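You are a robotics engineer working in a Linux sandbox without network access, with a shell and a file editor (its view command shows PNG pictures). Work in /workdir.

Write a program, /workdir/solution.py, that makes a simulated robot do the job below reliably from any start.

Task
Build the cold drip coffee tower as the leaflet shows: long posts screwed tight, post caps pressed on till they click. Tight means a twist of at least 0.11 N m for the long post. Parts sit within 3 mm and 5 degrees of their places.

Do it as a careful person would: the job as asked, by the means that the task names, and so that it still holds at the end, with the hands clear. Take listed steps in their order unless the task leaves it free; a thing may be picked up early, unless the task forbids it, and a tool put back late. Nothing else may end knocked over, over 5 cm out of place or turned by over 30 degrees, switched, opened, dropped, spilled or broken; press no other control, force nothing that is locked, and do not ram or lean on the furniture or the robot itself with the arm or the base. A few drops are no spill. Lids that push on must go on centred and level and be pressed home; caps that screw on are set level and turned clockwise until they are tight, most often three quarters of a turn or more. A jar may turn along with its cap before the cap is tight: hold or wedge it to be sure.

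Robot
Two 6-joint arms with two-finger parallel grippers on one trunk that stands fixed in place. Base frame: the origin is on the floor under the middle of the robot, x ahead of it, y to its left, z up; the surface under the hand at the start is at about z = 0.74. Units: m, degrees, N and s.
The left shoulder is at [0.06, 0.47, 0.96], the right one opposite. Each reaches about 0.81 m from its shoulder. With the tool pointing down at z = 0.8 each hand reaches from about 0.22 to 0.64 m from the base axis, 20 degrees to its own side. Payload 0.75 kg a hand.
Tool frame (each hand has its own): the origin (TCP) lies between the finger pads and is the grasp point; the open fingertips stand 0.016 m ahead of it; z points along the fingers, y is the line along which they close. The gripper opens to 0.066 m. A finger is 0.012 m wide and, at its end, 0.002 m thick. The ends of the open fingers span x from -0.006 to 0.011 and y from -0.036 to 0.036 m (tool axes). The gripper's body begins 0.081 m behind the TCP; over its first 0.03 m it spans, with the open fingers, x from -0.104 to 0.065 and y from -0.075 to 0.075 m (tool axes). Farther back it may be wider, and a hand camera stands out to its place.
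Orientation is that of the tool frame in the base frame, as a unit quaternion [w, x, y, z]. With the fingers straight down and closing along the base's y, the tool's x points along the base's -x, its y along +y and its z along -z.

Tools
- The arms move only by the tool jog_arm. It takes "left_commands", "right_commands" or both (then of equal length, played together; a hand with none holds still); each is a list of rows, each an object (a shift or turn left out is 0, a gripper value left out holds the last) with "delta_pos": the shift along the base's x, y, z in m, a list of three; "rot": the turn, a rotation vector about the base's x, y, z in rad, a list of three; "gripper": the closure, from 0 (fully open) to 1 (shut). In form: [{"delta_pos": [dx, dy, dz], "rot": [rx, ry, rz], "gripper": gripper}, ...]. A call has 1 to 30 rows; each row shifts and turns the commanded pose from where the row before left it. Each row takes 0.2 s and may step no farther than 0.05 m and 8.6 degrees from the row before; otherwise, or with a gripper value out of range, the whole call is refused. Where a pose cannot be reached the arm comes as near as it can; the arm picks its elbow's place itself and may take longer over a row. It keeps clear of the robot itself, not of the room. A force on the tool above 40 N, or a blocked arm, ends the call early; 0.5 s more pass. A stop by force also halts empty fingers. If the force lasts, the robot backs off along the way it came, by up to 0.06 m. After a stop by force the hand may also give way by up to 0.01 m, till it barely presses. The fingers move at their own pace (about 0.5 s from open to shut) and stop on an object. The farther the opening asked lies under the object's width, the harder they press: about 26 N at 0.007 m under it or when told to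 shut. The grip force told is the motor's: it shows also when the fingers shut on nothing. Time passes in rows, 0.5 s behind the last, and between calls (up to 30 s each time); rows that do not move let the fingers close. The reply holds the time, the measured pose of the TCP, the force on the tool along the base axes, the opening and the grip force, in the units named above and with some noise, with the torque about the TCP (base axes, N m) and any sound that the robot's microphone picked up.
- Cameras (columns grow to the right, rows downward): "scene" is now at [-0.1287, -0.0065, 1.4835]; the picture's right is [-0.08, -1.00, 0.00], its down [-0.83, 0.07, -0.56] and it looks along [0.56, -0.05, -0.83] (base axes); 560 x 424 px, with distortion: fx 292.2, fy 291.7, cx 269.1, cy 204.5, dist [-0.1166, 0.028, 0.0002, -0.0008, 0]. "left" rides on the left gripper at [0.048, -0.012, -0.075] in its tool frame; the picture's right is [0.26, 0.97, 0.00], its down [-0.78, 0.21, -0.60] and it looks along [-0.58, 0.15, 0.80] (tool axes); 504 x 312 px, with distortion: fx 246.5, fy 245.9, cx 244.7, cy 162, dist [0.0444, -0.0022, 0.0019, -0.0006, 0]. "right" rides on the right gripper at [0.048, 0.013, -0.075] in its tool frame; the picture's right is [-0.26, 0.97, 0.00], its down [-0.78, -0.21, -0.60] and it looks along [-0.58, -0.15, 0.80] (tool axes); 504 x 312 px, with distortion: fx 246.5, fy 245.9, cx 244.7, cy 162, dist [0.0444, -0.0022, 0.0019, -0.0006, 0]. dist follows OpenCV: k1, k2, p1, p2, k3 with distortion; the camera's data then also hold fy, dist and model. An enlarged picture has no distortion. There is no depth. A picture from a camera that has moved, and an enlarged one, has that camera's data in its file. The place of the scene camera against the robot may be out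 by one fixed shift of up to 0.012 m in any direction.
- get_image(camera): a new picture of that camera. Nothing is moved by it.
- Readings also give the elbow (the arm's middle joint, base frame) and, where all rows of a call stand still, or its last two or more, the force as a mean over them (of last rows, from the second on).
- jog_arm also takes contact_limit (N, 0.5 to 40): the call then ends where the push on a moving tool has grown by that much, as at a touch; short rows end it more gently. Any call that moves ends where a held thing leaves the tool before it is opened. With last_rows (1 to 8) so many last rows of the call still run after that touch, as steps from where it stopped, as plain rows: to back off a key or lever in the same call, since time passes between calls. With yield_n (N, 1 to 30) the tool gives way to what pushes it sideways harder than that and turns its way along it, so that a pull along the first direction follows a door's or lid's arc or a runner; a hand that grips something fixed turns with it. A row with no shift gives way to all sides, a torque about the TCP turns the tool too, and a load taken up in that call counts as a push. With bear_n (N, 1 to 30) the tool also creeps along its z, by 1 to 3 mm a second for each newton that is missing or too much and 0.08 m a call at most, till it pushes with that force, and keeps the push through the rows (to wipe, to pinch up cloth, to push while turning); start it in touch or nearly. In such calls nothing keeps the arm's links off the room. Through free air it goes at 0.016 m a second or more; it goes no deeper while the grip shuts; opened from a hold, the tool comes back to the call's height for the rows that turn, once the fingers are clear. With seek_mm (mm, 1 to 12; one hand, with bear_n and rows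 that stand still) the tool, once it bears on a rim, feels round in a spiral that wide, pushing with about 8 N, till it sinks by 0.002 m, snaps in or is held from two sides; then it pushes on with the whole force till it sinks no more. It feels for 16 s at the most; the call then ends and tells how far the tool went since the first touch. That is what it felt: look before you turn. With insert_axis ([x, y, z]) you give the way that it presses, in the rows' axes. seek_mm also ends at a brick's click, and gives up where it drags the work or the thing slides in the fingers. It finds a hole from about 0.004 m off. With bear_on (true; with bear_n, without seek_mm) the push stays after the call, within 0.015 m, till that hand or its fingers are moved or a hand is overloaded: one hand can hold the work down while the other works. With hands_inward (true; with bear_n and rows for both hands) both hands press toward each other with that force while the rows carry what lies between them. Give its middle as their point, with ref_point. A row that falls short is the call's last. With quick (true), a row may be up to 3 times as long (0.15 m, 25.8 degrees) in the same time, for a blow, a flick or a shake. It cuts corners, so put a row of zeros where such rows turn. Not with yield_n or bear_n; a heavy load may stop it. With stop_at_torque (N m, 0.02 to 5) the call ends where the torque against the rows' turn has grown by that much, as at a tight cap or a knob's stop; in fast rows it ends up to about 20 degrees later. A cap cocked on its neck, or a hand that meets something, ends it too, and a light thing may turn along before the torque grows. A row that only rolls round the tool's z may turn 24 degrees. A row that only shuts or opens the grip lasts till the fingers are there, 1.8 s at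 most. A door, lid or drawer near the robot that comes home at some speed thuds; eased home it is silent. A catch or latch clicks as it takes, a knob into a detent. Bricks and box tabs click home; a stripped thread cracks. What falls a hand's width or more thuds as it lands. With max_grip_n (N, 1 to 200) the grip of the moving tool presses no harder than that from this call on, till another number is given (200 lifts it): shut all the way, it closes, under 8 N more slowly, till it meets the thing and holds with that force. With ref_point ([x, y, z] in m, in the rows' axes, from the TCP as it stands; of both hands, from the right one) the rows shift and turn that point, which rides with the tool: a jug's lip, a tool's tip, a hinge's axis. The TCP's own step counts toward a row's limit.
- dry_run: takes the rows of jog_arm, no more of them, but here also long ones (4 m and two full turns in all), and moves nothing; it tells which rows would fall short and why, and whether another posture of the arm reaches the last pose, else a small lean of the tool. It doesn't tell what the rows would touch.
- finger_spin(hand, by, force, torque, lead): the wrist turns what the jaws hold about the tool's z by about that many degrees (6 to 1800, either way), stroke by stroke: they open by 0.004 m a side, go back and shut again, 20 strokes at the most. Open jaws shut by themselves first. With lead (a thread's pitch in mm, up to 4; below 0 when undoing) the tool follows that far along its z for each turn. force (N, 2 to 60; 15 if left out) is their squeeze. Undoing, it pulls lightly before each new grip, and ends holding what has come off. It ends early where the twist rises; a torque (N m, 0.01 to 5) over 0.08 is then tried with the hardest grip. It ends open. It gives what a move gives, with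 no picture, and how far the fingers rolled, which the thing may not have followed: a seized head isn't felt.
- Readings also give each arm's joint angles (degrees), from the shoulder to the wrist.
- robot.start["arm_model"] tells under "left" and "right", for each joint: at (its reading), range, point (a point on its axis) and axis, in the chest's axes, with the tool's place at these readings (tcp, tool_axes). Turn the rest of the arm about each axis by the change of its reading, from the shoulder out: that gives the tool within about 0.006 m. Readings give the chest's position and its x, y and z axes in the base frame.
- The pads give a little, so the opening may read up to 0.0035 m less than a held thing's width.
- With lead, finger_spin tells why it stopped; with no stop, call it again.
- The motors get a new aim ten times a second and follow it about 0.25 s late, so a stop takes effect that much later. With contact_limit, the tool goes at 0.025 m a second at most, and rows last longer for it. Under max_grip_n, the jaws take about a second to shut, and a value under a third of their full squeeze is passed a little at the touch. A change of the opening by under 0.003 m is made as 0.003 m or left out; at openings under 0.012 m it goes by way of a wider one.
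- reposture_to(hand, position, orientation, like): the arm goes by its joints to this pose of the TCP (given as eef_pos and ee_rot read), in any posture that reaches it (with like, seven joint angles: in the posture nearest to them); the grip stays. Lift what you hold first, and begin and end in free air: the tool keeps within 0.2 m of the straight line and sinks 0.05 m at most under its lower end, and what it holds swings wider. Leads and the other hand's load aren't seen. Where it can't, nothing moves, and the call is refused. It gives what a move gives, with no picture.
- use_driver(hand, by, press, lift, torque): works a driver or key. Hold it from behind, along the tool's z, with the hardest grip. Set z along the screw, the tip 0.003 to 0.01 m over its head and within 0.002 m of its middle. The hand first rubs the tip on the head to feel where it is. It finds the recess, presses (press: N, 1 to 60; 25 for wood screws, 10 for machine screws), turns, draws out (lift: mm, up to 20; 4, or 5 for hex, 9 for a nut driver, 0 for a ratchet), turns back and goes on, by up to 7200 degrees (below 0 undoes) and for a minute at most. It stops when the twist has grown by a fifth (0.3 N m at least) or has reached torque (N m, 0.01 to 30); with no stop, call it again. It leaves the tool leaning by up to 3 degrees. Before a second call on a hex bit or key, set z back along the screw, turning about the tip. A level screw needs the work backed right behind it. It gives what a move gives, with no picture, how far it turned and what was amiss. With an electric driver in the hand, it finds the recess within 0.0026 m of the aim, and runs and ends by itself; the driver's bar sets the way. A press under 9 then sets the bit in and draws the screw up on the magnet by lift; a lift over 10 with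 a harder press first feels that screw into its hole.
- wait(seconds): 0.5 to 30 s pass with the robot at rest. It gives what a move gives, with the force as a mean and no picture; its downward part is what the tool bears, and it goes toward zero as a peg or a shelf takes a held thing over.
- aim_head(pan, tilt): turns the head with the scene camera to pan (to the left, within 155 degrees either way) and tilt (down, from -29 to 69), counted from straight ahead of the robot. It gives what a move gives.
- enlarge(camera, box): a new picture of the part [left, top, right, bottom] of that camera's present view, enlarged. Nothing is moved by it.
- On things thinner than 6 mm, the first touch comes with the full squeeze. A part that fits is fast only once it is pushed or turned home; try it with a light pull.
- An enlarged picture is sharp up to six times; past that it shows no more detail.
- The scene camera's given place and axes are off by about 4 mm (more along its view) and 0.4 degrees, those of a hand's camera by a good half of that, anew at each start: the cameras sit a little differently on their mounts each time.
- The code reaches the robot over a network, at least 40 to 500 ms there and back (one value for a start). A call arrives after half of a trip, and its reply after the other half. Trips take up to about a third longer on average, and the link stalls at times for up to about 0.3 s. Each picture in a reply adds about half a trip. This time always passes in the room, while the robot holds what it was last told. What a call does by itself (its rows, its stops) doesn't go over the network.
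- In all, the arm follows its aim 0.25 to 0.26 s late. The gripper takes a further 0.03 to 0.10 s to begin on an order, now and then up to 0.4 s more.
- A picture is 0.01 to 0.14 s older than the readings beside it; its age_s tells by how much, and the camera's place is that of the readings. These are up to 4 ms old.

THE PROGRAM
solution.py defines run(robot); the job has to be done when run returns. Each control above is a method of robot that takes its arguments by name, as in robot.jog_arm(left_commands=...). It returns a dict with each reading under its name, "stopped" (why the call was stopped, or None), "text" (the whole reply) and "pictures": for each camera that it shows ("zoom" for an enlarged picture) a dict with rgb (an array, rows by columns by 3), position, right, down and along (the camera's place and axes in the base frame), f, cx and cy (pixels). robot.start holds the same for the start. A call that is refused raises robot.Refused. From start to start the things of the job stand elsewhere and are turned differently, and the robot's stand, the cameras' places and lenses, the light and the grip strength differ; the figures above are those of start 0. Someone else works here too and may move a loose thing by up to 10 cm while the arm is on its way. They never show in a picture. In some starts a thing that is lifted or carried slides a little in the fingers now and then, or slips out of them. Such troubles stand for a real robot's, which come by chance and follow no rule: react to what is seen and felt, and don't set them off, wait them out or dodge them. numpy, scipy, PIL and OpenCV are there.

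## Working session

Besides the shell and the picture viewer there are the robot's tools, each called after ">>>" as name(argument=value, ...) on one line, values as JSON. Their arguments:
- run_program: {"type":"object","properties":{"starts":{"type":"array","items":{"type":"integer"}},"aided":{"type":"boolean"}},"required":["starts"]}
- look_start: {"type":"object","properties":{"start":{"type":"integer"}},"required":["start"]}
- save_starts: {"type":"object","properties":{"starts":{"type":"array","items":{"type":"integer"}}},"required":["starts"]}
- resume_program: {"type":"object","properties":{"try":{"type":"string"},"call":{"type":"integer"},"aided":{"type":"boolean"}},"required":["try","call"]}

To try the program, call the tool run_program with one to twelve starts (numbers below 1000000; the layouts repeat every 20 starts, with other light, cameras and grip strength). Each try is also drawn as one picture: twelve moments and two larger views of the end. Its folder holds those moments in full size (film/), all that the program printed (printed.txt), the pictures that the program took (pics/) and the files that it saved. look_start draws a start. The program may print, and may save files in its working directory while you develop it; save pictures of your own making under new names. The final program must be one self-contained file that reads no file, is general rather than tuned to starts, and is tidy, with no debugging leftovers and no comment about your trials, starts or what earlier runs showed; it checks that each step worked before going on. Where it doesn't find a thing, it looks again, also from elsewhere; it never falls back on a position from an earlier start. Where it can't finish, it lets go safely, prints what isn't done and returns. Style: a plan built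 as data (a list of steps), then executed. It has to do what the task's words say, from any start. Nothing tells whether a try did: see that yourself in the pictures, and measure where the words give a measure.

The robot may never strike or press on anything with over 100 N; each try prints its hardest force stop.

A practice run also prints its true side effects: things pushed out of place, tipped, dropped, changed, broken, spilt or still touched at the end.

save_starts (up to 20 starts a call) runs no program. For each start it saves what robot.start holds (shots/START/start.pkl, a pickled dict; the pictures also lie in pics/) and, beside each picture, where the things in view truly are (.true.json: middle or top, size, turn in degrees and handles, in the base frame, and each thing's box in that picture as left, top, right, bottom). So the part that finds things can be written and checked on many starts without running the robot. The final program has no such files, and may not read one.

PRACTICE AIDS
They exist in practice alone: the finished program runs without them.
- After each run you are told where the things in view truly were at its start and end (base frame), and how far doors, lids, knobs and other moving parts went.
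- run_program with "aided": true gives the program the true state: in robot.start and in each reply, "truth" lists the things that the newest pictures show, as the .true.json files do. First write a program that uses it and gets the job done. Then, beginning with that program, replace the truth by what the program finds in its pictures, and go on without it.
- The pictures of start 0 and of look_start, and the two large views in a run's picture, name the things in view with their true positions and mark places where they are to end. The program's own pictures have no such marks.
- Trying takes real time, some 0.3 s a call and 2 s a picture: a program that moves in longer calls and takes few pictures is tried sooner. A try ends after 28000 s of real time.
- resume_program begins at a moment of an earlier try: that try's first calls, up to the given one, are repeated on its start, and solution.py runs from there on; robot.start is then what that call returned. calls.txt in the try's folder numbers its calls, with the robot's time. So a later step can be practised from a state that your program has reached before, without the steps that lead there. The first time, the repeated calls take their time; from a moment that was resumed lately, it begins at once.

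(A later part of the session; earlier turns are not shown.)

View /workdir/pics/a.png

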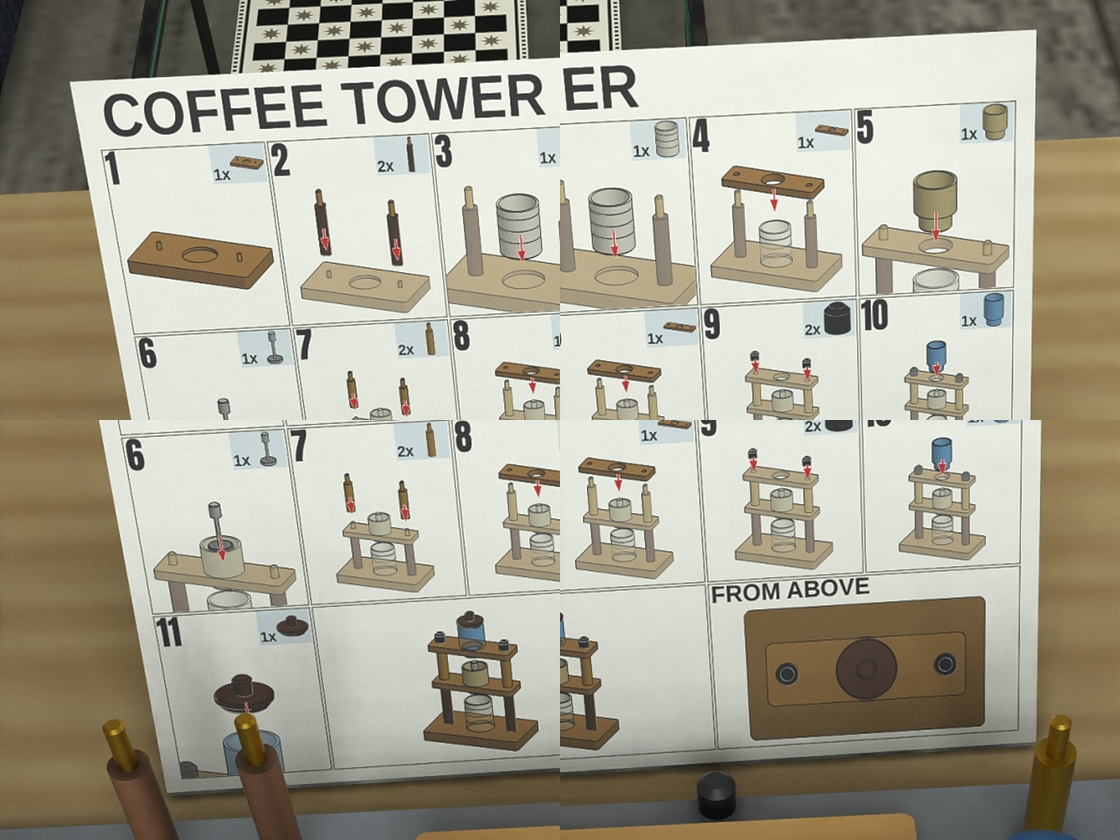

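View /workdir/pics/b.png

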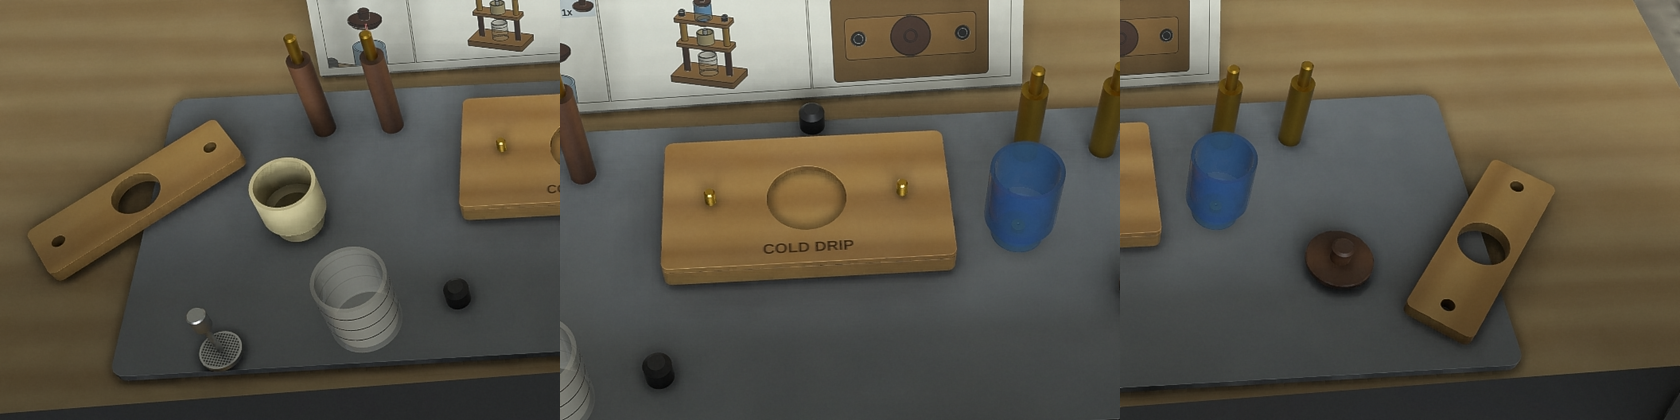

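View /workdir/runs/001_start0/film.png

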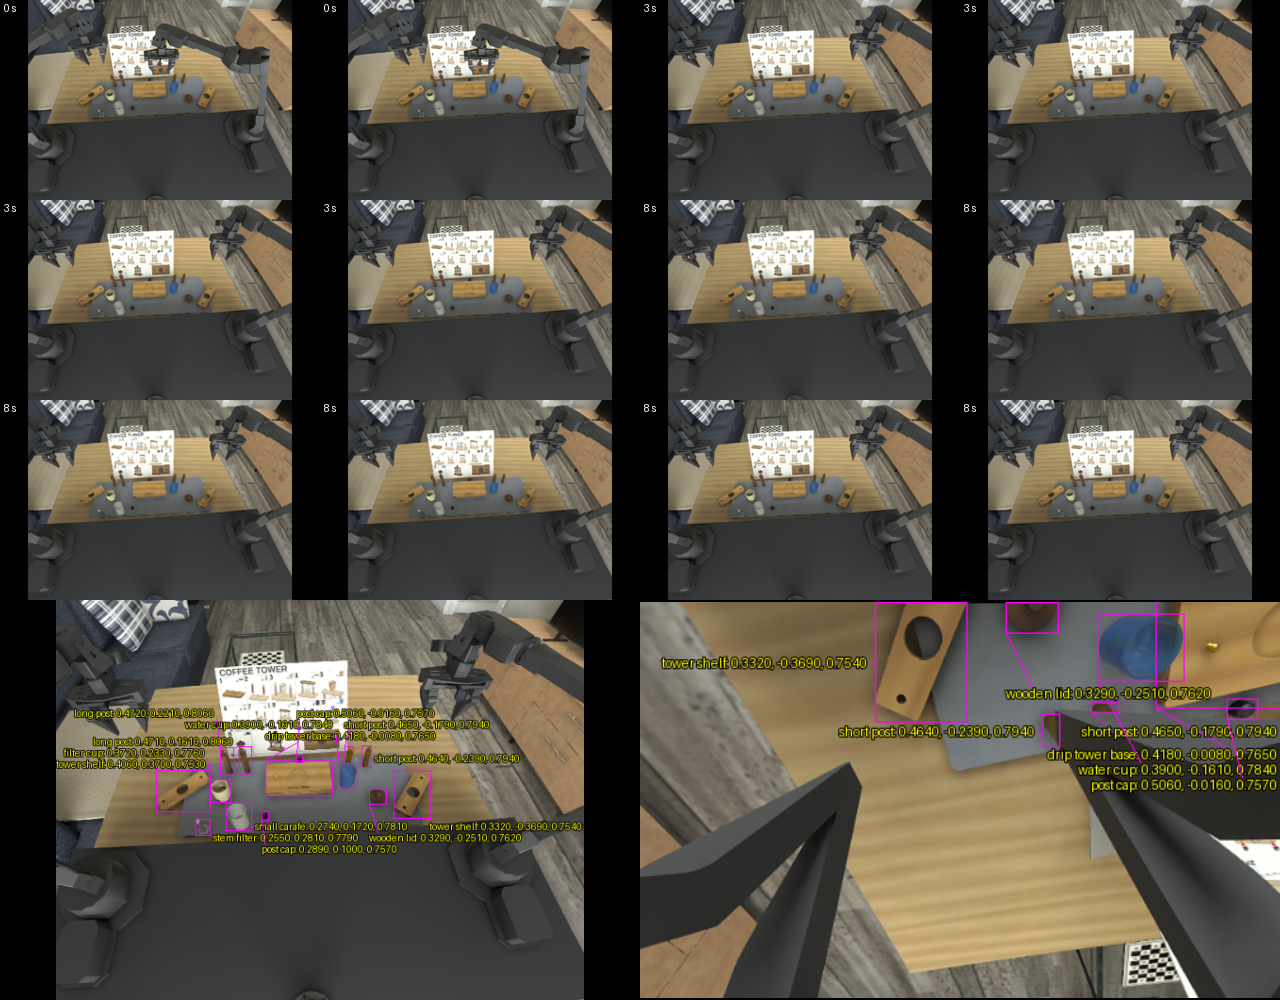

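```bash
cd /workdir; python -c "
import cv2,numpy as np,pickle,json
I=[]
for s in range(10):
    d=pickle.load(open(f'shots/{s}/start.pkl','rb'))
    im=d['pictures']['scene']['rgb'][:,:,::-1].copy()
    cv2.putText(im,str(s),(5,25),0,1,(0,0,255),2)
    I.append(im[:300])
    T=json.load(open(f'shots/{s}/pics/000_scene.true.json'))['things']
    print(s,d['head pan, tilt'],d['pictures']['scene']['position'],d['pictures']['scene']['f'],d['left_eef_pos'],d['right_eef_pos'],d['chest position'])
    for t in sorted(T,key=lambda t:t['name']): print('    ',t['name'],t['centre'],t['size'],t['yaw'],t['tilt'],t['foot_top_z'])
cv2.imwrite('pics/a.png',np.vstack([np.hstack(I[i:i+3]) for i in (1,4,7)]))
"
```

```text
0 [-4.8, 55.9] [-0.1287 -0.0065  1.4835] 292.2 [0.353, 0.2239, 1.0785] [0.3457, -0.0665, 0.9984] [-0.0001, 0.0001, 0.9601]
     coffee tower leaflet [0.634, 0.022, 0.873] [0.42, 0.193, 0.265] -90.0 0 [0.74, 1.005]
     drip tower base [0.418, -0.008, 0.765] [0.21, 0.116, 0.034] -91.0 0 [0.748, 0.782]
     filter cup [0.372, 0.233, 0.776] [0.052, 0.052, 0.056] -91.0 0 [0.748, 0.804]
     grey drying mat [0.373, -0.007, 0.749] [0.74, 0.276, 0.019] -91.0 0 [0.74, 0.759]
     long post [0.471, 0.161, 0.806] [0.02, 0.02, 0.117] -91.0 0 [0.748, 0.865]
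     long post [0.472, 0.221, 0.806] [0.02, 0.02, 0.117] -91.0 0 [0.748, 0.865]
     post cap [0.506, -0.016, 0.757] [0.02, 0.02, 0.019] 38.0 0 [0.748, 0.767]
     post cap [0.289, 0.1, 0.757] [0.02, 0.02, 0.019] -165.0 0 [0.748, 0.767]
     short post [0.465, -0.179, 0.794] [0.02, 0.02, 0.092] -91.0 0 [0.748, 0.84]
     short post [0.464, -0.239, 0.794] [0.02, 0.02, 0.092] -91.0 0 [0.748, 0.84]
     small carafe [0.274, 0.172, 0.781] [0.056, 0.056, 0.066] -13.0 0 [0.748, 0.814]
     stem filter [0.255, 0.281, 0.779] [0.032, 0.032, 0.062] 75.0 0 [0.748, 0.81]
     tower shelf [0.406, 0.37, 0.753] [0.176, 0.056, 0.012] 125.0 5 [0.74, 0.767]
     tower shelf [0.332, -0.369, 0.754] [0.176, 0.056, 0.012] -39.0 0 [0.748, 0.76]
     water cup [0.39, -0.161, 0.784] [0.052, 0.052, 0.072] -20.0 0 [0.748, 0.82]
     wooden lid [0.329, -0.251, 0.762] [0.054, 0.054, 0.028] -91.0 0 [0.748, 0.776]
1 [6.2, 58.0] [-0.1315  0.0082  1.4807] 255.7 [0.3074, 0.1742, 1.0841] [0.3469, -0.0616, 0.9954] [0.0002, -0.0002, 0.9599]
     coffee tower leaflet [0.675, -0.137, 0.873] [0.42, 0.193, 0.265] -91.0 0 [0.74, 1.005]
     drip tower base [0.456, -0.021, 0.765] [0.21, 0.116, 0.034] -92.0 0 [0.748, 0.782]
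     filter cup [0.514, 0.327, 0.776] [0.052, 0.052, 0.056] -34.0 0 [0.748, 0.804]
     grey drying mat [0.411, -0.02, 0.749] [0.74, 0.276, 0.019] -92.0 0 [0.74, 0.759]
     long post [0.511, 0.147, 0.806] [0.02, 0.02, 0.117] -92.0 0 [0.748, 0.865]
     long post [0.514, 0.207, 0.806] [0.02, 0.02, 0.117] -92.0 0 [0.748, 0.865]
     post cap [0.278, -0.089, 0.757] [0.02, 0.02, 0.019] 44.0 0 [0.748, 0.767]
     post cap [0.443, -0.192, 0.757] [0.02, 0.02, 0.019] -156.0 0 [0.748, 0.767]
     short post [0.499, -0.193, 0.794] [0.02, 0.02, 0.092] -92.0 0 [0.748, 0.84]
     short post [0.497, -0.253, 0.794] [0.02, 0.02, 0.092] -92.0 0 [0.748, 0.84]
     small carafe [0.412, 0.141, 0.781] [0.056, 0.056, 0.066] -25.0 0 [0.748, 0.814]
     stem filter [0.33, 0.09, 0.779] [0.032, 0.032, 0.062] 6.0 0 [0.748, 0.81]
     tower shelf [0.371, 0.318, 0.754] [0.176, 0.056, 0.012] 165.0 0 [0.748, 0.76]
     tower shelf [0.399, -0.348, 0.754] [0.176, 0.056, 0.012] -2.0 0 [0.748, 0.76]
     water cup [0.302, -0.158, 0.784] [0.052, 0.052, 0.072] -38.0 0 [0.748, 0.82]
     wooden lid [0.362, -0.263, 0.762] [0.054, 0.054, 0.028] -92.0 0 [0.748, 0.776]
2 [0.6, 57.8] [-1.3090e-01  8.0000e-04  1.4809e+00] 334.9 [0.4345, 0.3498, 1.0291] [0.3444, -0.0741, 0.9862] [0.0001, -0.0001, 0.9602]
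     coffee tower leaflet [0.7, -0.04, 0.873] [0.42, 0.193, 0.265] -87.0 0 [0.74, 1.005]
     drip tower base [0.464, 0.016, 0.765] [0.21, 0.116, 0.034] -89.0 0 [0.748, 0.782]
     filter cup [0.429, 0.178, 0.776] [0.052, 0.052, 0.056] -175.0 0 [0.748, 0.804]
     grey drying mat [0.419, 0.015, 0.749] [0.74, 0.276, 0.019] -89.0 0 [0.74, 0.759]
     long post [0.51, 0.187, 0.806] [0.02, 0.02, 0.117] -89.0 0 [0.748, 0.865]
     long post [0.508, 0.247, 0.806] [0.02, 0.02, 0.117] -89.0 0 [0.748, 0.865]
     post cap [0.371, -0.158, 0.757] [0.02, 0.02, 0.019] -48.0 0 [0.748, 0.767]
     post cap [0.466, 0.251, 0.757] [0.02, 0.02, 0.019] 18.0 0 [0.748, 0.767]
     short post [0.518, -0.153, 0.794] [0.02, 0.02, 0.092] -89.0 0 [0.748, 0.84]
     short post [0.52, -0.213, 0.794] [0.02, 0.02, 0.092] -89.0 0 [0.748, 0.84]
     small carafe [0.3, 0.027, 0.781] [0.056, 0.056, 0.066] -81.0 0 [0.748, 0.814]
     stem filter [0.605, 0.348, 0.752] [0.032, 0.032, 0.062] 98.0 99 [0.728, 0.775]
     tower shelf [0.361, 0.392, 0.753] [0.176, 0.056, 0.012] -137.0 5 [0.74, 0.766]
     tower shelf [0.493, -0.328, 0.754] [0.176, 0.056, 0.012] -68.0 0 [0.748, 0.76]
     water cup [0.338, -0.061, 0.784] [0.052, 0.052, 0.072] 97.0 0 [0.748, 0.82]
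     wooden lid [0.437, -0.16, 0.762] [0.054, 0.054, 0.028] -29.0 0 [0.748, 0.776]
3 [-10.6, 47.7] [-0.1205 -0.0161  1.4955] 320.3 [0.3387, 0.0982, 1.0046] [0.3046, -0.1793, 1.091] [-0.0002, 0.0001, 0.9598]
     coffee tower leaflet [0.69, -0.129, 0.873] [0.42, 0.193, 0.265] -89.0 0 [0.74, 1.005]
     drip tower base [0.477, -0.146, 0.765] [0.21, 0.116, 0.034] 89.0 0 [0.748, 0.782]
     filter cup [0.463, 0.071, 0.776] [0.052, 0.052, 0.056] -109.0 0 [0.748, 0.804]
     grey drying mat [0.425, -0.14, 0.749] [0.74, 0.276, 0.019] -90.0 0 [0.74, 0.759]
     long post [0.52, 0.03, 0.806] [0.02, 0.02, 0.117] -90.0 0 [0.748, 0.865]
     long post [0.52, 0.09, 0.806] [0.02, 0.02, 0.117] -90.0 0 [0.748, 0.865]
     post cap [0.364, 0.06, 0.757] [0.02, 0.02, 0.019] -137.0 0 [0.748, 0.767]
     post cap [0.308, -0.447, 0.757] [0.02, 0.02, 0.019] -37.0 0 [0.748, 0.767]
     short post [0.52, -0.31, 0.794] [0.02, 0.02, 0.092] -90.0 0 [0.748, 0.84]
     short post [0.52, -0.37, 0.794] [0.02, 0.02, 0.092] -90.0 0 [0.748, 0.84]
     small carafe [0.322, -0.022, 0.781] [0.056, 0.056, 0.066] 34.0 0 [0.748, 0.814]
     stem filter [0.291, 0.047, 0.779] [0.032, 0.032, 0.062] 90.0 0 [0.748, 0.81]
     tower shelf [0.423, 0.236, 0.753] [0.176, 0.056, 0.012] -166.0 8 [0.74, 0.766]
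     tower shelf [0.475, -0.519, 0.753] [0.176, 0.056, 0.012] 144.0 6 [0.74, 0.766]
     water cup [0.366, -0.137, 0.784] [0.052, 0.052, 0.072] 44.0 0 [0.748, 0.82]
     wooden lid [0.457, -0.383, 0.762] [0.054, 0.054, 0.028] -164.0 0 [0.748, 0.776]
4 [-3.1, 46.4] [-0.1179 -0.0049  1.4974] 300.8 [0.314, 0.1624, 1.0495] [0.396, -0.1282, 0.9638] [-0.0001, 0.0, 0.9599]
     coffee tower leaflet [0.699, -0.033, 0.873] [0.42, 0.193, 0.265] -86.0 0 [0.74, 1.005]
     drip tower base [0.459, -0.039, 0.765] [0.21, 0.116, 0.034] -89.0 0 [0.748, 0.782]
     filter cup [0.418, 0.119, 0.776] [0.052, 0.052, 0.056] -99.0 0 [0.748, 0.804]
     grey drying mat [0.414, -0.04, 0.749] [0.74, 0.276, 0.019] -89.0 0 [0.74, 0.759]
     long post [0.505, 0.133, 0.806] [0.02, 0.02, 0.117] -89.0 0 [0.748, 0.865]
     long post [0.503, 0.193, 0.806] [0.02, 0.02, 0.117] -89.0 0 [0.748, 0.865]
     post cap [0.284, 0.283, 0.757] [0.02, 0.02, 0.019] 53.0 0 [0.748, 0.767]
     post cap [0.472, -0.297, 0.757] [0.02, 0.02, 0.019] 7.0 0 [0.748, 0.767]
     short post [0.513, -0.207, 0.794] [0.02, 0.02, 0.092] -89.0 0 [0.748, 0.84]
     short post [0.515, -0.267, 0.794] [0.02, 0.02, 0.092] -89.0 0 [0.748, 0.84]
     small carafe [0.306, 0.076, 0.781] [0.056, 0.056, 0.066] -73.0 0 [0.748, 0.814]
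     stem filter [0.343, -0.094, 0.779] [0.032, 0.032, 0.062] -36.0 0 [0.748, 0.81]
     tower shelf [0.389, 0.252, 0.754] [0.176, 0.056, 0.012] -84.0 0 [0.748, 0.76]
     tower shelf [0.392, -0.422, 0.753] [0.176, 0.056, 0.012] 45.0 5 [0.74, 0.766]
     water cup [0.351, -0.167, 0.784] [0.052, 0.052, 0.072] -22.0 0 [0.748, 0.82]
     wooden lid [0.38, -0.286, 0.762] [0.054, 0.054, 0.028] -89.0 0 [0.748, 0.776]
5 [2.3, 55.5] [-0.1279  0.0032  1.4841] 290.8 [0.4302, 0.2794, 0.9899] [0.3435, -0.0765, 0.965] [-0.0001, 0.0001, 0.9601]
     coffee tower leaflet [0.685, -0.044, 0.873] [0.42, 0.193, 0.265] -92.0 0 [0.74, 1.005]
     drip tower base [0.469, -0.046, 0.765] [0.21, 0.116, 0.034] 108.0 0 [0.748, 0.782]
     filter cup [0.349, 0.245, 0.776] [0.052, 0.052, 0.056] -105.0 0 [0.748, 0.804]
     grey drying mat [0.416, -0.026, 0.749] [0.74, 0.276, 0.019] -91.0 0 [0.74, 0.759]
     long post [0.514, 0.142, 0.806] [0.02, 0.02, 0.117] -91.0 0 [0.748, 0.865]
     long post [0.515, 0.202, 0.806] [0.02, 0.02, 0.117] -91.0 0 [0.748, 0.865]
     post cap [0.281, -0.084, 0.757] [0.02, 0.02, 0.019] -31.0 0 [0.748, 0.767]
     post cap [0.451, -0.225, 0.757] [0.02, 0.02, 0.019] 111.0 0 [0.748, 0.767]
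     short post [0.507, -0.198, 0.794] [0.02, 0.02, 0.092] -91.0 0 [0.748, 0.84]
     short post [0.506, -0.258, 0.794] [0.02, 0.02, 0.092] -91.0 0 [0.748, 0.84]
     small carafe [0.378, 0.134, 0.781] [0.056, 0.056, 0.066] -173.0 0 [0.748, 0.814]
     stem filter [0.297, 0.078, 0.779] [0.032, 0.032, 0.062] 158.0 0 [0.748, 0.81]
     tower shelf [0.508, 0.324, 0.754] [0.176, 0.056, 0.012] 98.0 0 [0.748, 0.76]
     tower shelf [0.375, -0.383, 0.754] [0.176, 0.056, 0.012] -2.0 0 [0.748, 0.76]
     water cup [0.297, -0.164, 0.784] [0.052, 0.052, 0.072] 105.0 0 [0.748, 0.82]
     wooden lid [0.347, -0.278, 0.762] [0.054, 0.054, 0.028] -39.0 0 [0.748, 0.776]
6 [-6.9, 46.7] [-0.1186 -0.0107  1.497 ] 259.0 [0.3374, 0.1019, 1.0065] [0.3023, -0.1838, 1.0936] [0.0002, 0.0001, 0.96]
     coffee tower leaflet [0.638, -0.198, 0.873] [0.42, 0.193, 0.265] -89.0 0 [0.74, 1.005]
     drip tower base [0.421, -0.185, 0.765] [0.21, 0.116, 0.034] -89.0 0 [0.748, 0.782]
     filter cup [0.387, 0.037, 0.776] [0.052, 0.052, 0.056] 61.0 0 [0.748, 0.804]
     grey drying mat [0.376, -0.185, 0.749] [0.74, 0.276, 0.019] -89.0 0 [0.74, 0.759]
     long post [0.469, -0.014, 0.806] [0.02, 0.02, 0.117] -89.0 0 [0.748, 0.865]
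     long post [0.468, 0.046, 0.806] [0.02, 0.02, 0.117] -89.0 0 [0.748, 0.865]
     post cap [0.264, -0.278, 0.757] [0.02, 0.02, 0.019] -135.0 0 [0.748, 0.767]
     post cap [0.295, -0.193, 0.757] [0.02, 0.02, 0.019] -69.0 0 [0.748, 0.767]
     short post [0.472, -0.354, 0.794] [0.02, 0.02, 0.092] -89.0 0 [0.748, 0.84]
     short post [0.473, -0.414, 0.794] [0.02, 0.02, 0.092] -89.0 0 [0.748, 0.84]
     small carafe [0.283, -0.015, 0.781] [0.056, 0.056, 0.066] -53.0 0 [0.748, 0.814]
     stem filter [0.312, -0.092, 0.779] [0.032, 0.032, 0.062] 71.0 0 [0.748, 0.81]
     tower shelf [0.395, 0.181, 0.754] [0.176, 0.056, 0.012] -14.0 0 [0.748, 0.76]
     tower shelf [0.443, -0.523, 0.754] [0.176, 0.056, 0.012] -25.0 0 [0.748, 0.76]
     water cup [0.265, -0.414, 0.784] [0.052, 0.052, 0.072] 133.0 0 [0.748, 0.82]
     wooden lid [0.402, -0.364, 0.762] [0.054, 0.054, 0.028] -152.0 0 [0.748, 0.776]
7 [-15.5, 61.4] [-0.1382 -0.019   1.4763] 254.2 [0.3331, 0.1161, 1.0143] [0.3326, -0.1169, 1.0396] [0.0001, 0.0, 0.9601]
     drip tower base [0.504, -0.121, 0.765] [0.21, 0.116, 0.034] 87.0 0 [0.748, 0.782]
     filter cup [0.514, 0.144, 0.776] [0.052, 0.052, 0.056] 115.0 0 [0.748, 0.804]
     grey drying mat [0.48, -0.095, 0.749] [0.74, 0.276, 0.019] -91.0 0 [0.74, 0.759]
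     long post [0.578, 0.072, 0.806] [0.02, 0.02, 0.117] -91.0 0 [0.748, 0.865]
     long post [0.58, 0.132, 0.806] [0.02, 0.02, 0.117] -91.0 0 [0.748, 0.865]
     post cap [0.406, 0.057, 0.757] [0.02, 0.02, 0.019] 103.0 0 [0.748, 0.767]
     post cap [0.344, -0.05, 0.757] [0.02, 0.02, 0.019] 60.0 0 [0.748, 0.767]
     short post [0.571, -0.267, 0.794] [0.02, 0.02, 0.092] -91.0 0 [0.748, 0.84]
     short post [0.57, -0.327, 0.794] [0.02, 0.02, 0.092] -91.0 0 [0.748, 0.84]
     small carafe [0.374, -0.133, 0.781] [0.056, 0.056, 0.066] -3.0 0 [0.748, 0.814]
     stem filter [0.422, 0.138, 0.779] [0.032, 0.032, 0.062] 94.0 0 [0.748, 0.81]
     tower shelf [0.572, 0.284, 0.752] [0.176, 0.056, 0.012] -178.0 11 [0.74, 0.764]
     tower shelf [0.539, -0.469, 0.754] [0.176, 0.056, 0.012] 21.0 8 [0.74, 0.768]
     water cup [0.353, -0.408, 0.784] [0.052, 0.052, 0.072] 92.0 0 [0.748, 0.82]
     wooden lid [0.462, -0.353, 0.762] [0.054, 0.054, 0.028] -3.0 0 [0.748, 0.776]
8 [-6.6, 46.4] [-0.1183 -0.0102  1.4975] 264.7 [0.308, 0.1739, 1.078] [0.344, -0.0757, 0.9892] [0.0001, 0.0002, 0.9601]
     coffee tower leaflet [0.699, 0.008, 0.873] [0.42, 0.193, 0.265] -94.0 0 [0.74, 1.005]
     drip tower base [0.463, -0.013, 0.765] [0.21, 0.116, 0.034] -93.0 0 [0.748, 0.782]
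     filter cup [0.428, 0.194, 0.776] [0.052, 0.052, 0.056] -106.0 0 [0.748, 0.804]
     grey drying mat [0.418, -0.011, 0.749] [0.74, 0.276, 0.019] -93.0 0 [0.74, 0.759]
     long post [0.521, 0.155, 0.806] [0.02, 0.02, 0.117] -93.0 0 [0.748, 0.865]
     long post [0.524, 0.215, 0.806] [0.02, 0.02, 0.117] -93.0 0 [0.748, 0.865]
     post cap [0.44, -0.171, 0.757] [0.02, 0.02, 0.019] 74.0 0 [0.748, 0.767]
     post cap [0.373, 0.01, 0.757] [0.02, 0.02, 0.019] 48.0 0 [0.748, 0.767]
     short post [0.506, -0.185, 0.794] [0.02, 0.02, 0.092] -93.0 0 [0.748, 0.84]
     short post [0.503, -0.245, 0.794] [0.02, 0.02, 0.092] -93.0 0 [0.748, 0.84]
     small carafe [0.337, 0.216, 0.781] [0.056, 0.056, 0.066] 105.0 0 [0.748, 0.814]
     stem filter [0.361, 0.094, 0.779] [0.032, 0.032, 0.062] -66.0 0 [0.748, 0.81]
     tower shelf [0.499, 0.365, 0.753] [0.176, 0.056, 0.012] 114.0 5 [0.74, 0.767]
     tower shelf [0.417, -0.362, 0.754] [0.176, 0.056, 0.012] 173.0 0 [0.748, 0.76]
     water cup [0.306, -0.086, 0.784] [0.052, 0.052, 0.072] -52.0 0 [0.748, 0.82]
     wooden lid [0.356, -0.26, 0.762] [0.054, 0.054, 0.028] 155.0 0 [0.748, 0.776]
9 [-0.1, 52.2] [-1.2400e-01 -2.0000e-04  1.4887e+00] 292.5 [0.345, 0.2362, 1.0614] [0.3358, -0.1059, 1.007] [0.0001, 0.0001, 0.96]
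     coffee tower leaflet [0.7, 0.074, 0.873] [0.42, 0.193, 0.265] -98.0 0 [0.74, 1.005]
     drip tower base [0.443, -0.035, 0.765] [0.21, 0.116, 0.034] -90.0 0 [0.748, 0.782]
     filter cup [0.308, 0.155, 0.776] [0.052, 0.052, 0.056] 100.0 0 [0.748, 0.804]
     grey drying mat [0.398, -0.036, 0.749] [0.74, 0.276, 0.019] -90.0 0 [0.74, 0.759]
     long post [0.491, 0.135, 0.806] [0.02, 0.02, 0.117] -90.0 0 [0.748, 0.865]
     long post [0.491, 0.195, 0.806] [0.02, 0.02, 0.117] -90.0 0 [0.748, 0.865]
     post cap [0.381, 0.189, 0.757] [0.02, 0.02, 0.019] 108.0 0 [0.748, 0.767]
     post cap [0.327, 0.265, 0.757] [0.02, 0.02, 0.019] -146.0 0 [0.748, 0.767]
     short post [0.494, -0.205, 0.794] [0.02, 0.02, 0.092] -90.0 0 [0.748, 0.84]
     short post [0.495, -0.265, 0.794] [0.02, 0.02, 0.092] -90.0 0 [0.748, 0.84]
     small carafe [0.305, 0.065, 0.781] [0.056, 0.056, 0.066] -114.0 0 [0.748, 0.814]
     stem filter [0.406, 0.145, 0.779] [0.032, 0.032, 0.062] 5.0 0 [0.748, 0.81]
     tower shelf [0.447, 0.339, 0.754] [0.176, 0.056, 0.012] 100.0 5 [0.74, 0.767]
     tower shelf [0.423, -0.394, 0.754] [0.176, 0.056, 0.012] 178.0 0 [0.748, 0.76]
     water cup [0.439, -0.29, 0.784] [0.052, 0.052, 0.072] 0.0 0 [0.748, 0.82]
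     wooden lid [0.382, -0.205, 0.762] [0.054, 0.054, 0.028] 140.0 0 [0.748, 0.776]
```

View /workdir/pics/a.png

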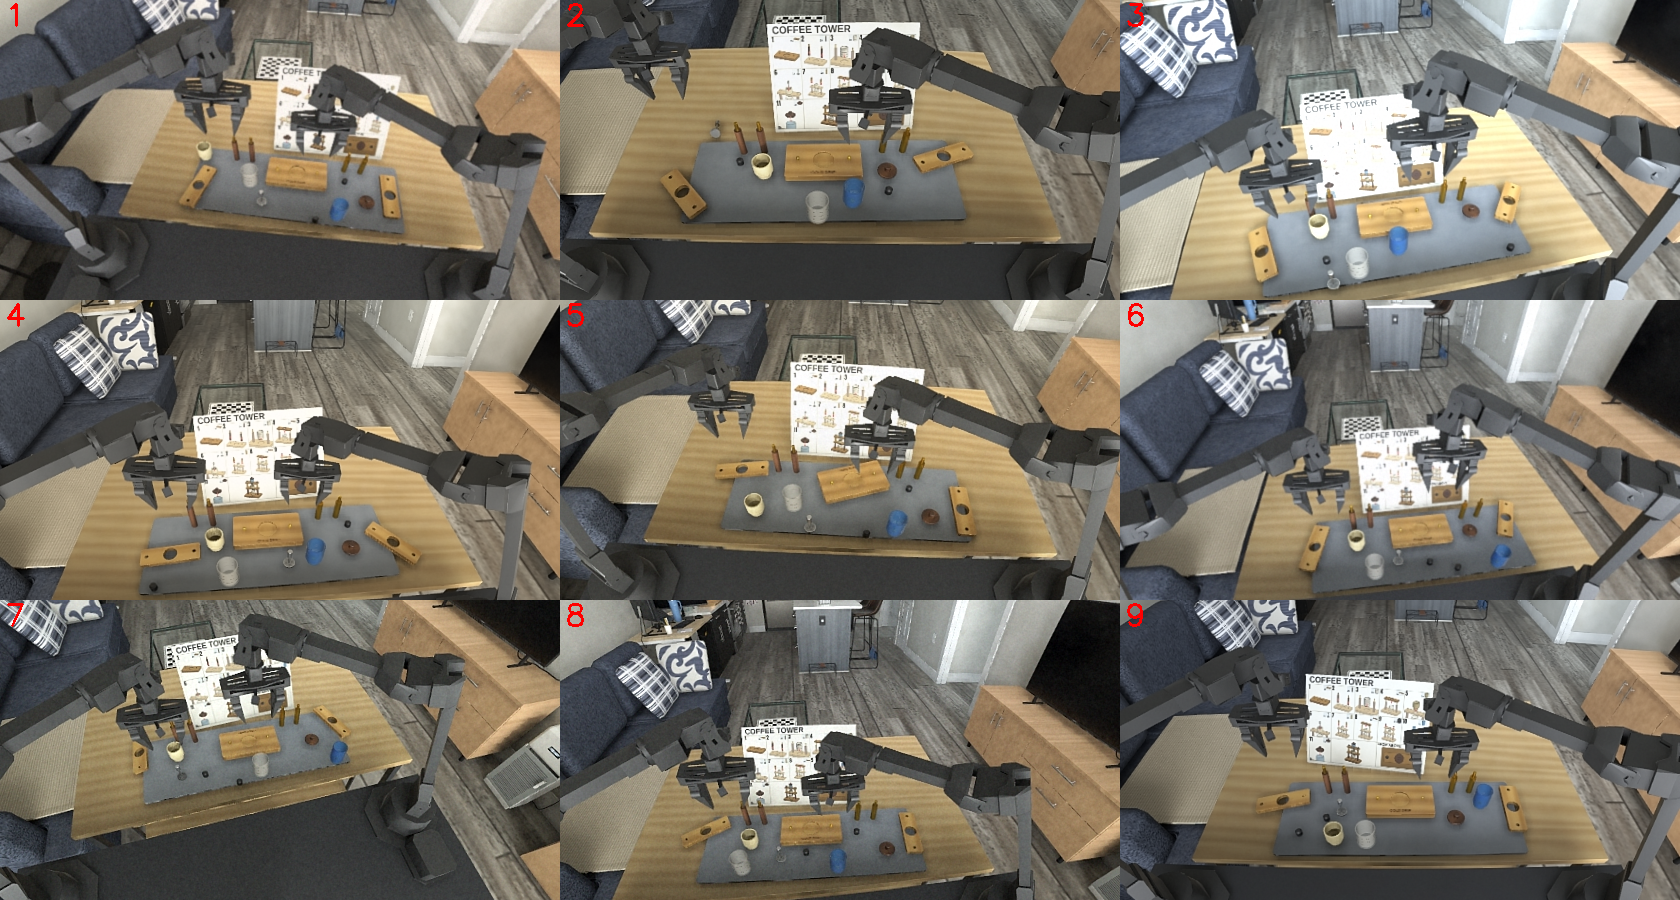

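```bash
cd /workdir; cat > solution.py <<'E'
import numpy as np, pickle, time
from scipy.spatial.transform import Rotation as Ro
np.set_printoptions(precision=4,suppress=True,linewidth=200)
def R(r,h):
    w,x,y,z=r[h+'_ee_rot']; return Ro.from_quat([x,y,z,w])
def run(robot):
    t0=time.time()
    r=robot.start
    D=Ro.from_quat([0,1,0,0])
    def show(tag,r,h='left'):
        print(tag,'t',r['time_s'],'real %.1f'%(time.time()-t0),np.array(r[h+'_eef_pos']),np.round(np.degrees((R(r,h)*D.inv()).as_rotvec()),2),r[h+'_wrist_force'],r[h+'_torque'],r[h+'_joint angles'],r['stopped'],flush=True)
    show('start',r)
    r=robot.jog_arm(right_commands=[{"delta_pos":[0,-0.04,0.01]}]*7, left_commands=[{"delta_pos":[0.005,-0.02,-0.02]}]*7); show('mv',r)
    for i in range(3):
        r=robot.jog_arm(left_commands=[{"delta_pos":[0,0,0]}]); show('zero',r)
    r=robot.wait(seconds=3); show('wait',r); print(r['text'])
    for ax in range(3):
        for s in (1,-1):
            for i in range(6):
                d=[0,0,0]; d[ax]=s*0.001
                r=robot.jog_arm(left_commands=[{"delta_pos":d}]); show('step %s'%d,r)
    for ax in range(3):
        for s in (1,-1):
            for i in range(4):
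                d=[0,0,0]; d[ax]=s*0.01
                r=robot.jog_arm(left_commands=[{"rot":d}]); show('rot %s'%d,r)
    for d in ([0.03,0,0],[-0.03,0,0],[0,0.03,0],[0,-0.03,0],[0,0,0.03],[0,0,-0.03]):
        r=robot.jog_arm(left_commands=[{"delta_pos":d}]); show('big %s'%d,r)
        r=robot.wait(seconds=1); show('wait',r)
    r=robot.dry_run(left_commands=[{"delta_pos":[0.3,-0.3,0]}]); print(r['text'], list(r.keys()))
    r=robot.get_image(camera='left'); print('real',time.time()-t0, r['text'], list(r.keys()))
    for b in ([0,0,504,312],[100,50,400,250],[200,100,300,200],[-50,-50,200,200]):
      try:
        r=robot.enlarge(camera='left',box=b); print('real',time.time()-t0,r['text'],{k:v for k,v in r['pictures']['zoom'].items() if k!='rgb'}, r['pictures']['zoom']['rgb'].shape)
      except robot.Refused as e: print('refused',e)
    r=robot.wait(seconds=0.5); show('wait',r)
E
```

```text
(no output)
```

>>> run_program(starts=[0])

```text
start 0: the program ran to its end; ended at 105 s after 84 calls; force stops 0; side effects: none; picture: runs/003_start0/film.png
truly, at the start (base frame, m): drip tower base middle [0.418, -0.008, 0.765], turned -91.0 degrees; small carafe middle [0.274, 0.172, 0.781], turned -13.0 degrees; short post middle [0.465, -0.179, 0.794], turned -91.0 degrees; tower shelf middle [0.406, 0.37, 0.753], turned 125.0 degrees; short post middle [0.464, -0.239, 0.794], turned -91.0 degrees; tower shelf middle [0.332, -0.369, 0.754], turned -39.0 degrees; filter cup middle [0.372, 0.233, 0.776], turned -91.0 degrees; stem filter middle [0.255, 0.281, 0.779], turned 75.0 degrees; water cup middle [0.39, -0.161, 0.784], turned -20.0 degrees; wooden lid middle [0.329, -0.251, 0.762], turned -91.0 degrees; long post middle [0.471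, 0.161, 0.806], turned -91.0 degrees; post cap middle [0.506, -0.016, 0.757], turned 38.0 degrees; long post middle [0.472, 0.221, 0.806], turned -91.0 degrees; post cap middle [0.289, 0.1, 0.757], turned -165.0 degrees; grey drying mat middle [0.373, -0.007, 0.749], turned -91.0 degrees; coffee tower leaflet middle [0.634, 0.022, 0.873], turned -90.0 degrees
truly, at the end (base frame, m): drip tower base middle [0.418, -0.008, 0.765], turned -91.0 degrees; small carafe middle [0.274, 0.172, 0.781], turned -13.0 degrees; short post middle [0.465, -0.179, 0.794], turned -91.0 degrees; tower shelf middle [0.406, 0.37, 0.753], turned 125.0 degrees; short post middle [0.464, -0.239, 0.794], turned -91.0 degrees; tower shelf middle [0.332, -0.369, 0.754], turned -39.0 degrees; filter cup middle [0.372, 0.233, 0.776], turned -91.0 degrees; stem filter middle [0.255, 0.281, 0.779], turned 75.0 degrees; water cup middle [0.39, -0.161, 0.784], turned -20.0 degrees; wooden lid middle [0.329, -0.251, 0.762], turned -91.0 degrees; long post middle [0.471, 0.161, 0.806], turned -91.0 degrees; post cap middle [0.506, -0.016, 0.757], turned 38.0 degrees; long post middle [0.472, 0.221, 0.806], turned -91.0 degrees; post cap middle [0.289, 0.1, 0.757], turned -165.0 degrees; grey drying mat middle [0.373, -0.007, 0.749], turned -91.0 degrees; coffee tower leaflet middle [0.634, 0.022, 0.873], turned -90.0 degrees
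ne
wait t 90.3 real 84.3 [0.3886 0.1158 0.9289] [1.37 1.37 0.  ] [11.7, -13.2, 0.7] [0.24, 0.16, 0.01] [47.1, 28.9, 0.0, 73.7, 0.1, 79.4, 47.0] None
big [0, -0.03, 0] t 91.6 real 85.3 [0.3863 0.0875 0.9392] [ 0.69  0.69 -0.34] [-9.9, 12.6, -3.1] [-0.1, -0.24, -0.06] [49.5, 32.0, 0.0, 66.4, 0.1, 82.6, 49.0] None
wait t 93.5 real 86.9 [0.3868 0.0868 0.9395] [ 0.69  0.69 -0.34] [-10.6, 11.8, -3.2] [-0.15, -0.19, -0.05] [49.5, 32.2, 0.0, 66.0, 0.1, 82.8, 49.0] None
big [0, 0, 0.03] t 94.7 real 88.1 [0.3875 0.0859 0.962 ] [ 1.15  1.15 -0.46] [-5.9, 7.4, -5.6] [-0.16, -0.2, -0.03] [49.5, 32.3, 0.0, 61.5, 0.1, 87.7, 49.1] None
wait t 96.7 real 89.8 [0.3878 0.0856 0.9637] [ 1.15  1.15 -0.46] [-5.1, 6.7, -3.7] [-0.16, -0.21, -0.04] [49.5, 32.3, 0.0, 61.1, 0.2, 88.1, 49.1] None
big [0, 0, -0.03] t 98.0 real 90.9 [0.3884 0.0846 0.9434] [ 0.34  0.46 -0.46] [1.8, -1.8, 4.2] [0.2, 0.08, -0.05] [49.5, 32.3, 0.0, 65.1, 0.2, 83.1, 49.1] None
wait t 99.9 real 92.3 [0.3884 0.0849 0.9426] [ 0.34  0.46 -0.46] [2.6, -2.0, 5.2] [0.22, 0.12, -0.03] [49.5, 32.3, 0.0, 65.3, 0.2, 83.0, 49.1] None
left hand would fall short: row 1 (row 1: the arm is stretched; short by 0.353 m and 0.0 degrees; no clear posture reaches the last pose from here) ['stopped', 'text', 'left hand would fall short', 'pictures']
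real 93.99324822425842 taken ['stopped', 'text', 'taken', 'pictures']
real 95.09993481636047 1.02 times; it has an f, cx and cy of its own {'position': array([0.3418, 0.0733, 1.0173]), 'right': array([-0.2517,  0.9677,  0.0081]), 'down': array([0.7816, 0.1983, 0.5916]), 'along': array([ 0.5709,  0.1553, -0.8062]), 'f': 250.9, 'cx': 244.9, 'cy': 162.3, 'age_s': 0.036} (313, 504, 3)
real 96.18545246124268 1.57 times; it has an f, cx and cy of its own {'position': array([0.3417, 0.0733, 1.0171]), 'right': array([-0.2517,  0.9677,  0.0084]), 'down': array([0.7817, 0.1982, 0.5914]), 'along': array([ 0.5707,  0.1555, -0.8063]), 'f': 387.1, 'cx': 243.7, 'cy': 175.0, 'age_s': 0.031} (313, 504, 3)
real 97.15908694267273 3.12 times; it has an f, cx and cy of its own {'position': array([0.3417, 0.0733, 1.017 ]), 'right': array([-0.2517,  0.9677,  0.0087]), 'down': array([0.7818, 0.1981, 0.5913]), 'along': array([ 0.5705,  0.1557, -0.8064]), 'f': 769.7, 'cx': 235.4, 'cy': 193.7, 'age_s': 0.043} (313, 504, 3)
refused -50 is not a number from 0 to 504
wait t 105.1 real 98.8 [0.3883 0.0852 0.9413] [ 0.46  0.46 -0.34] [-0.5, 0.2, 3.3] [0.17, 0.07, -0.06] [49.5, 32.4, 0.0, 65.4, 0.2, 82.9, 49.1] None
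```

```bash
cd /workdir; cat runs/002_start0/printed.txt
```

```text
cat: runs/002_start0/printed.txt: No such file or directory
```

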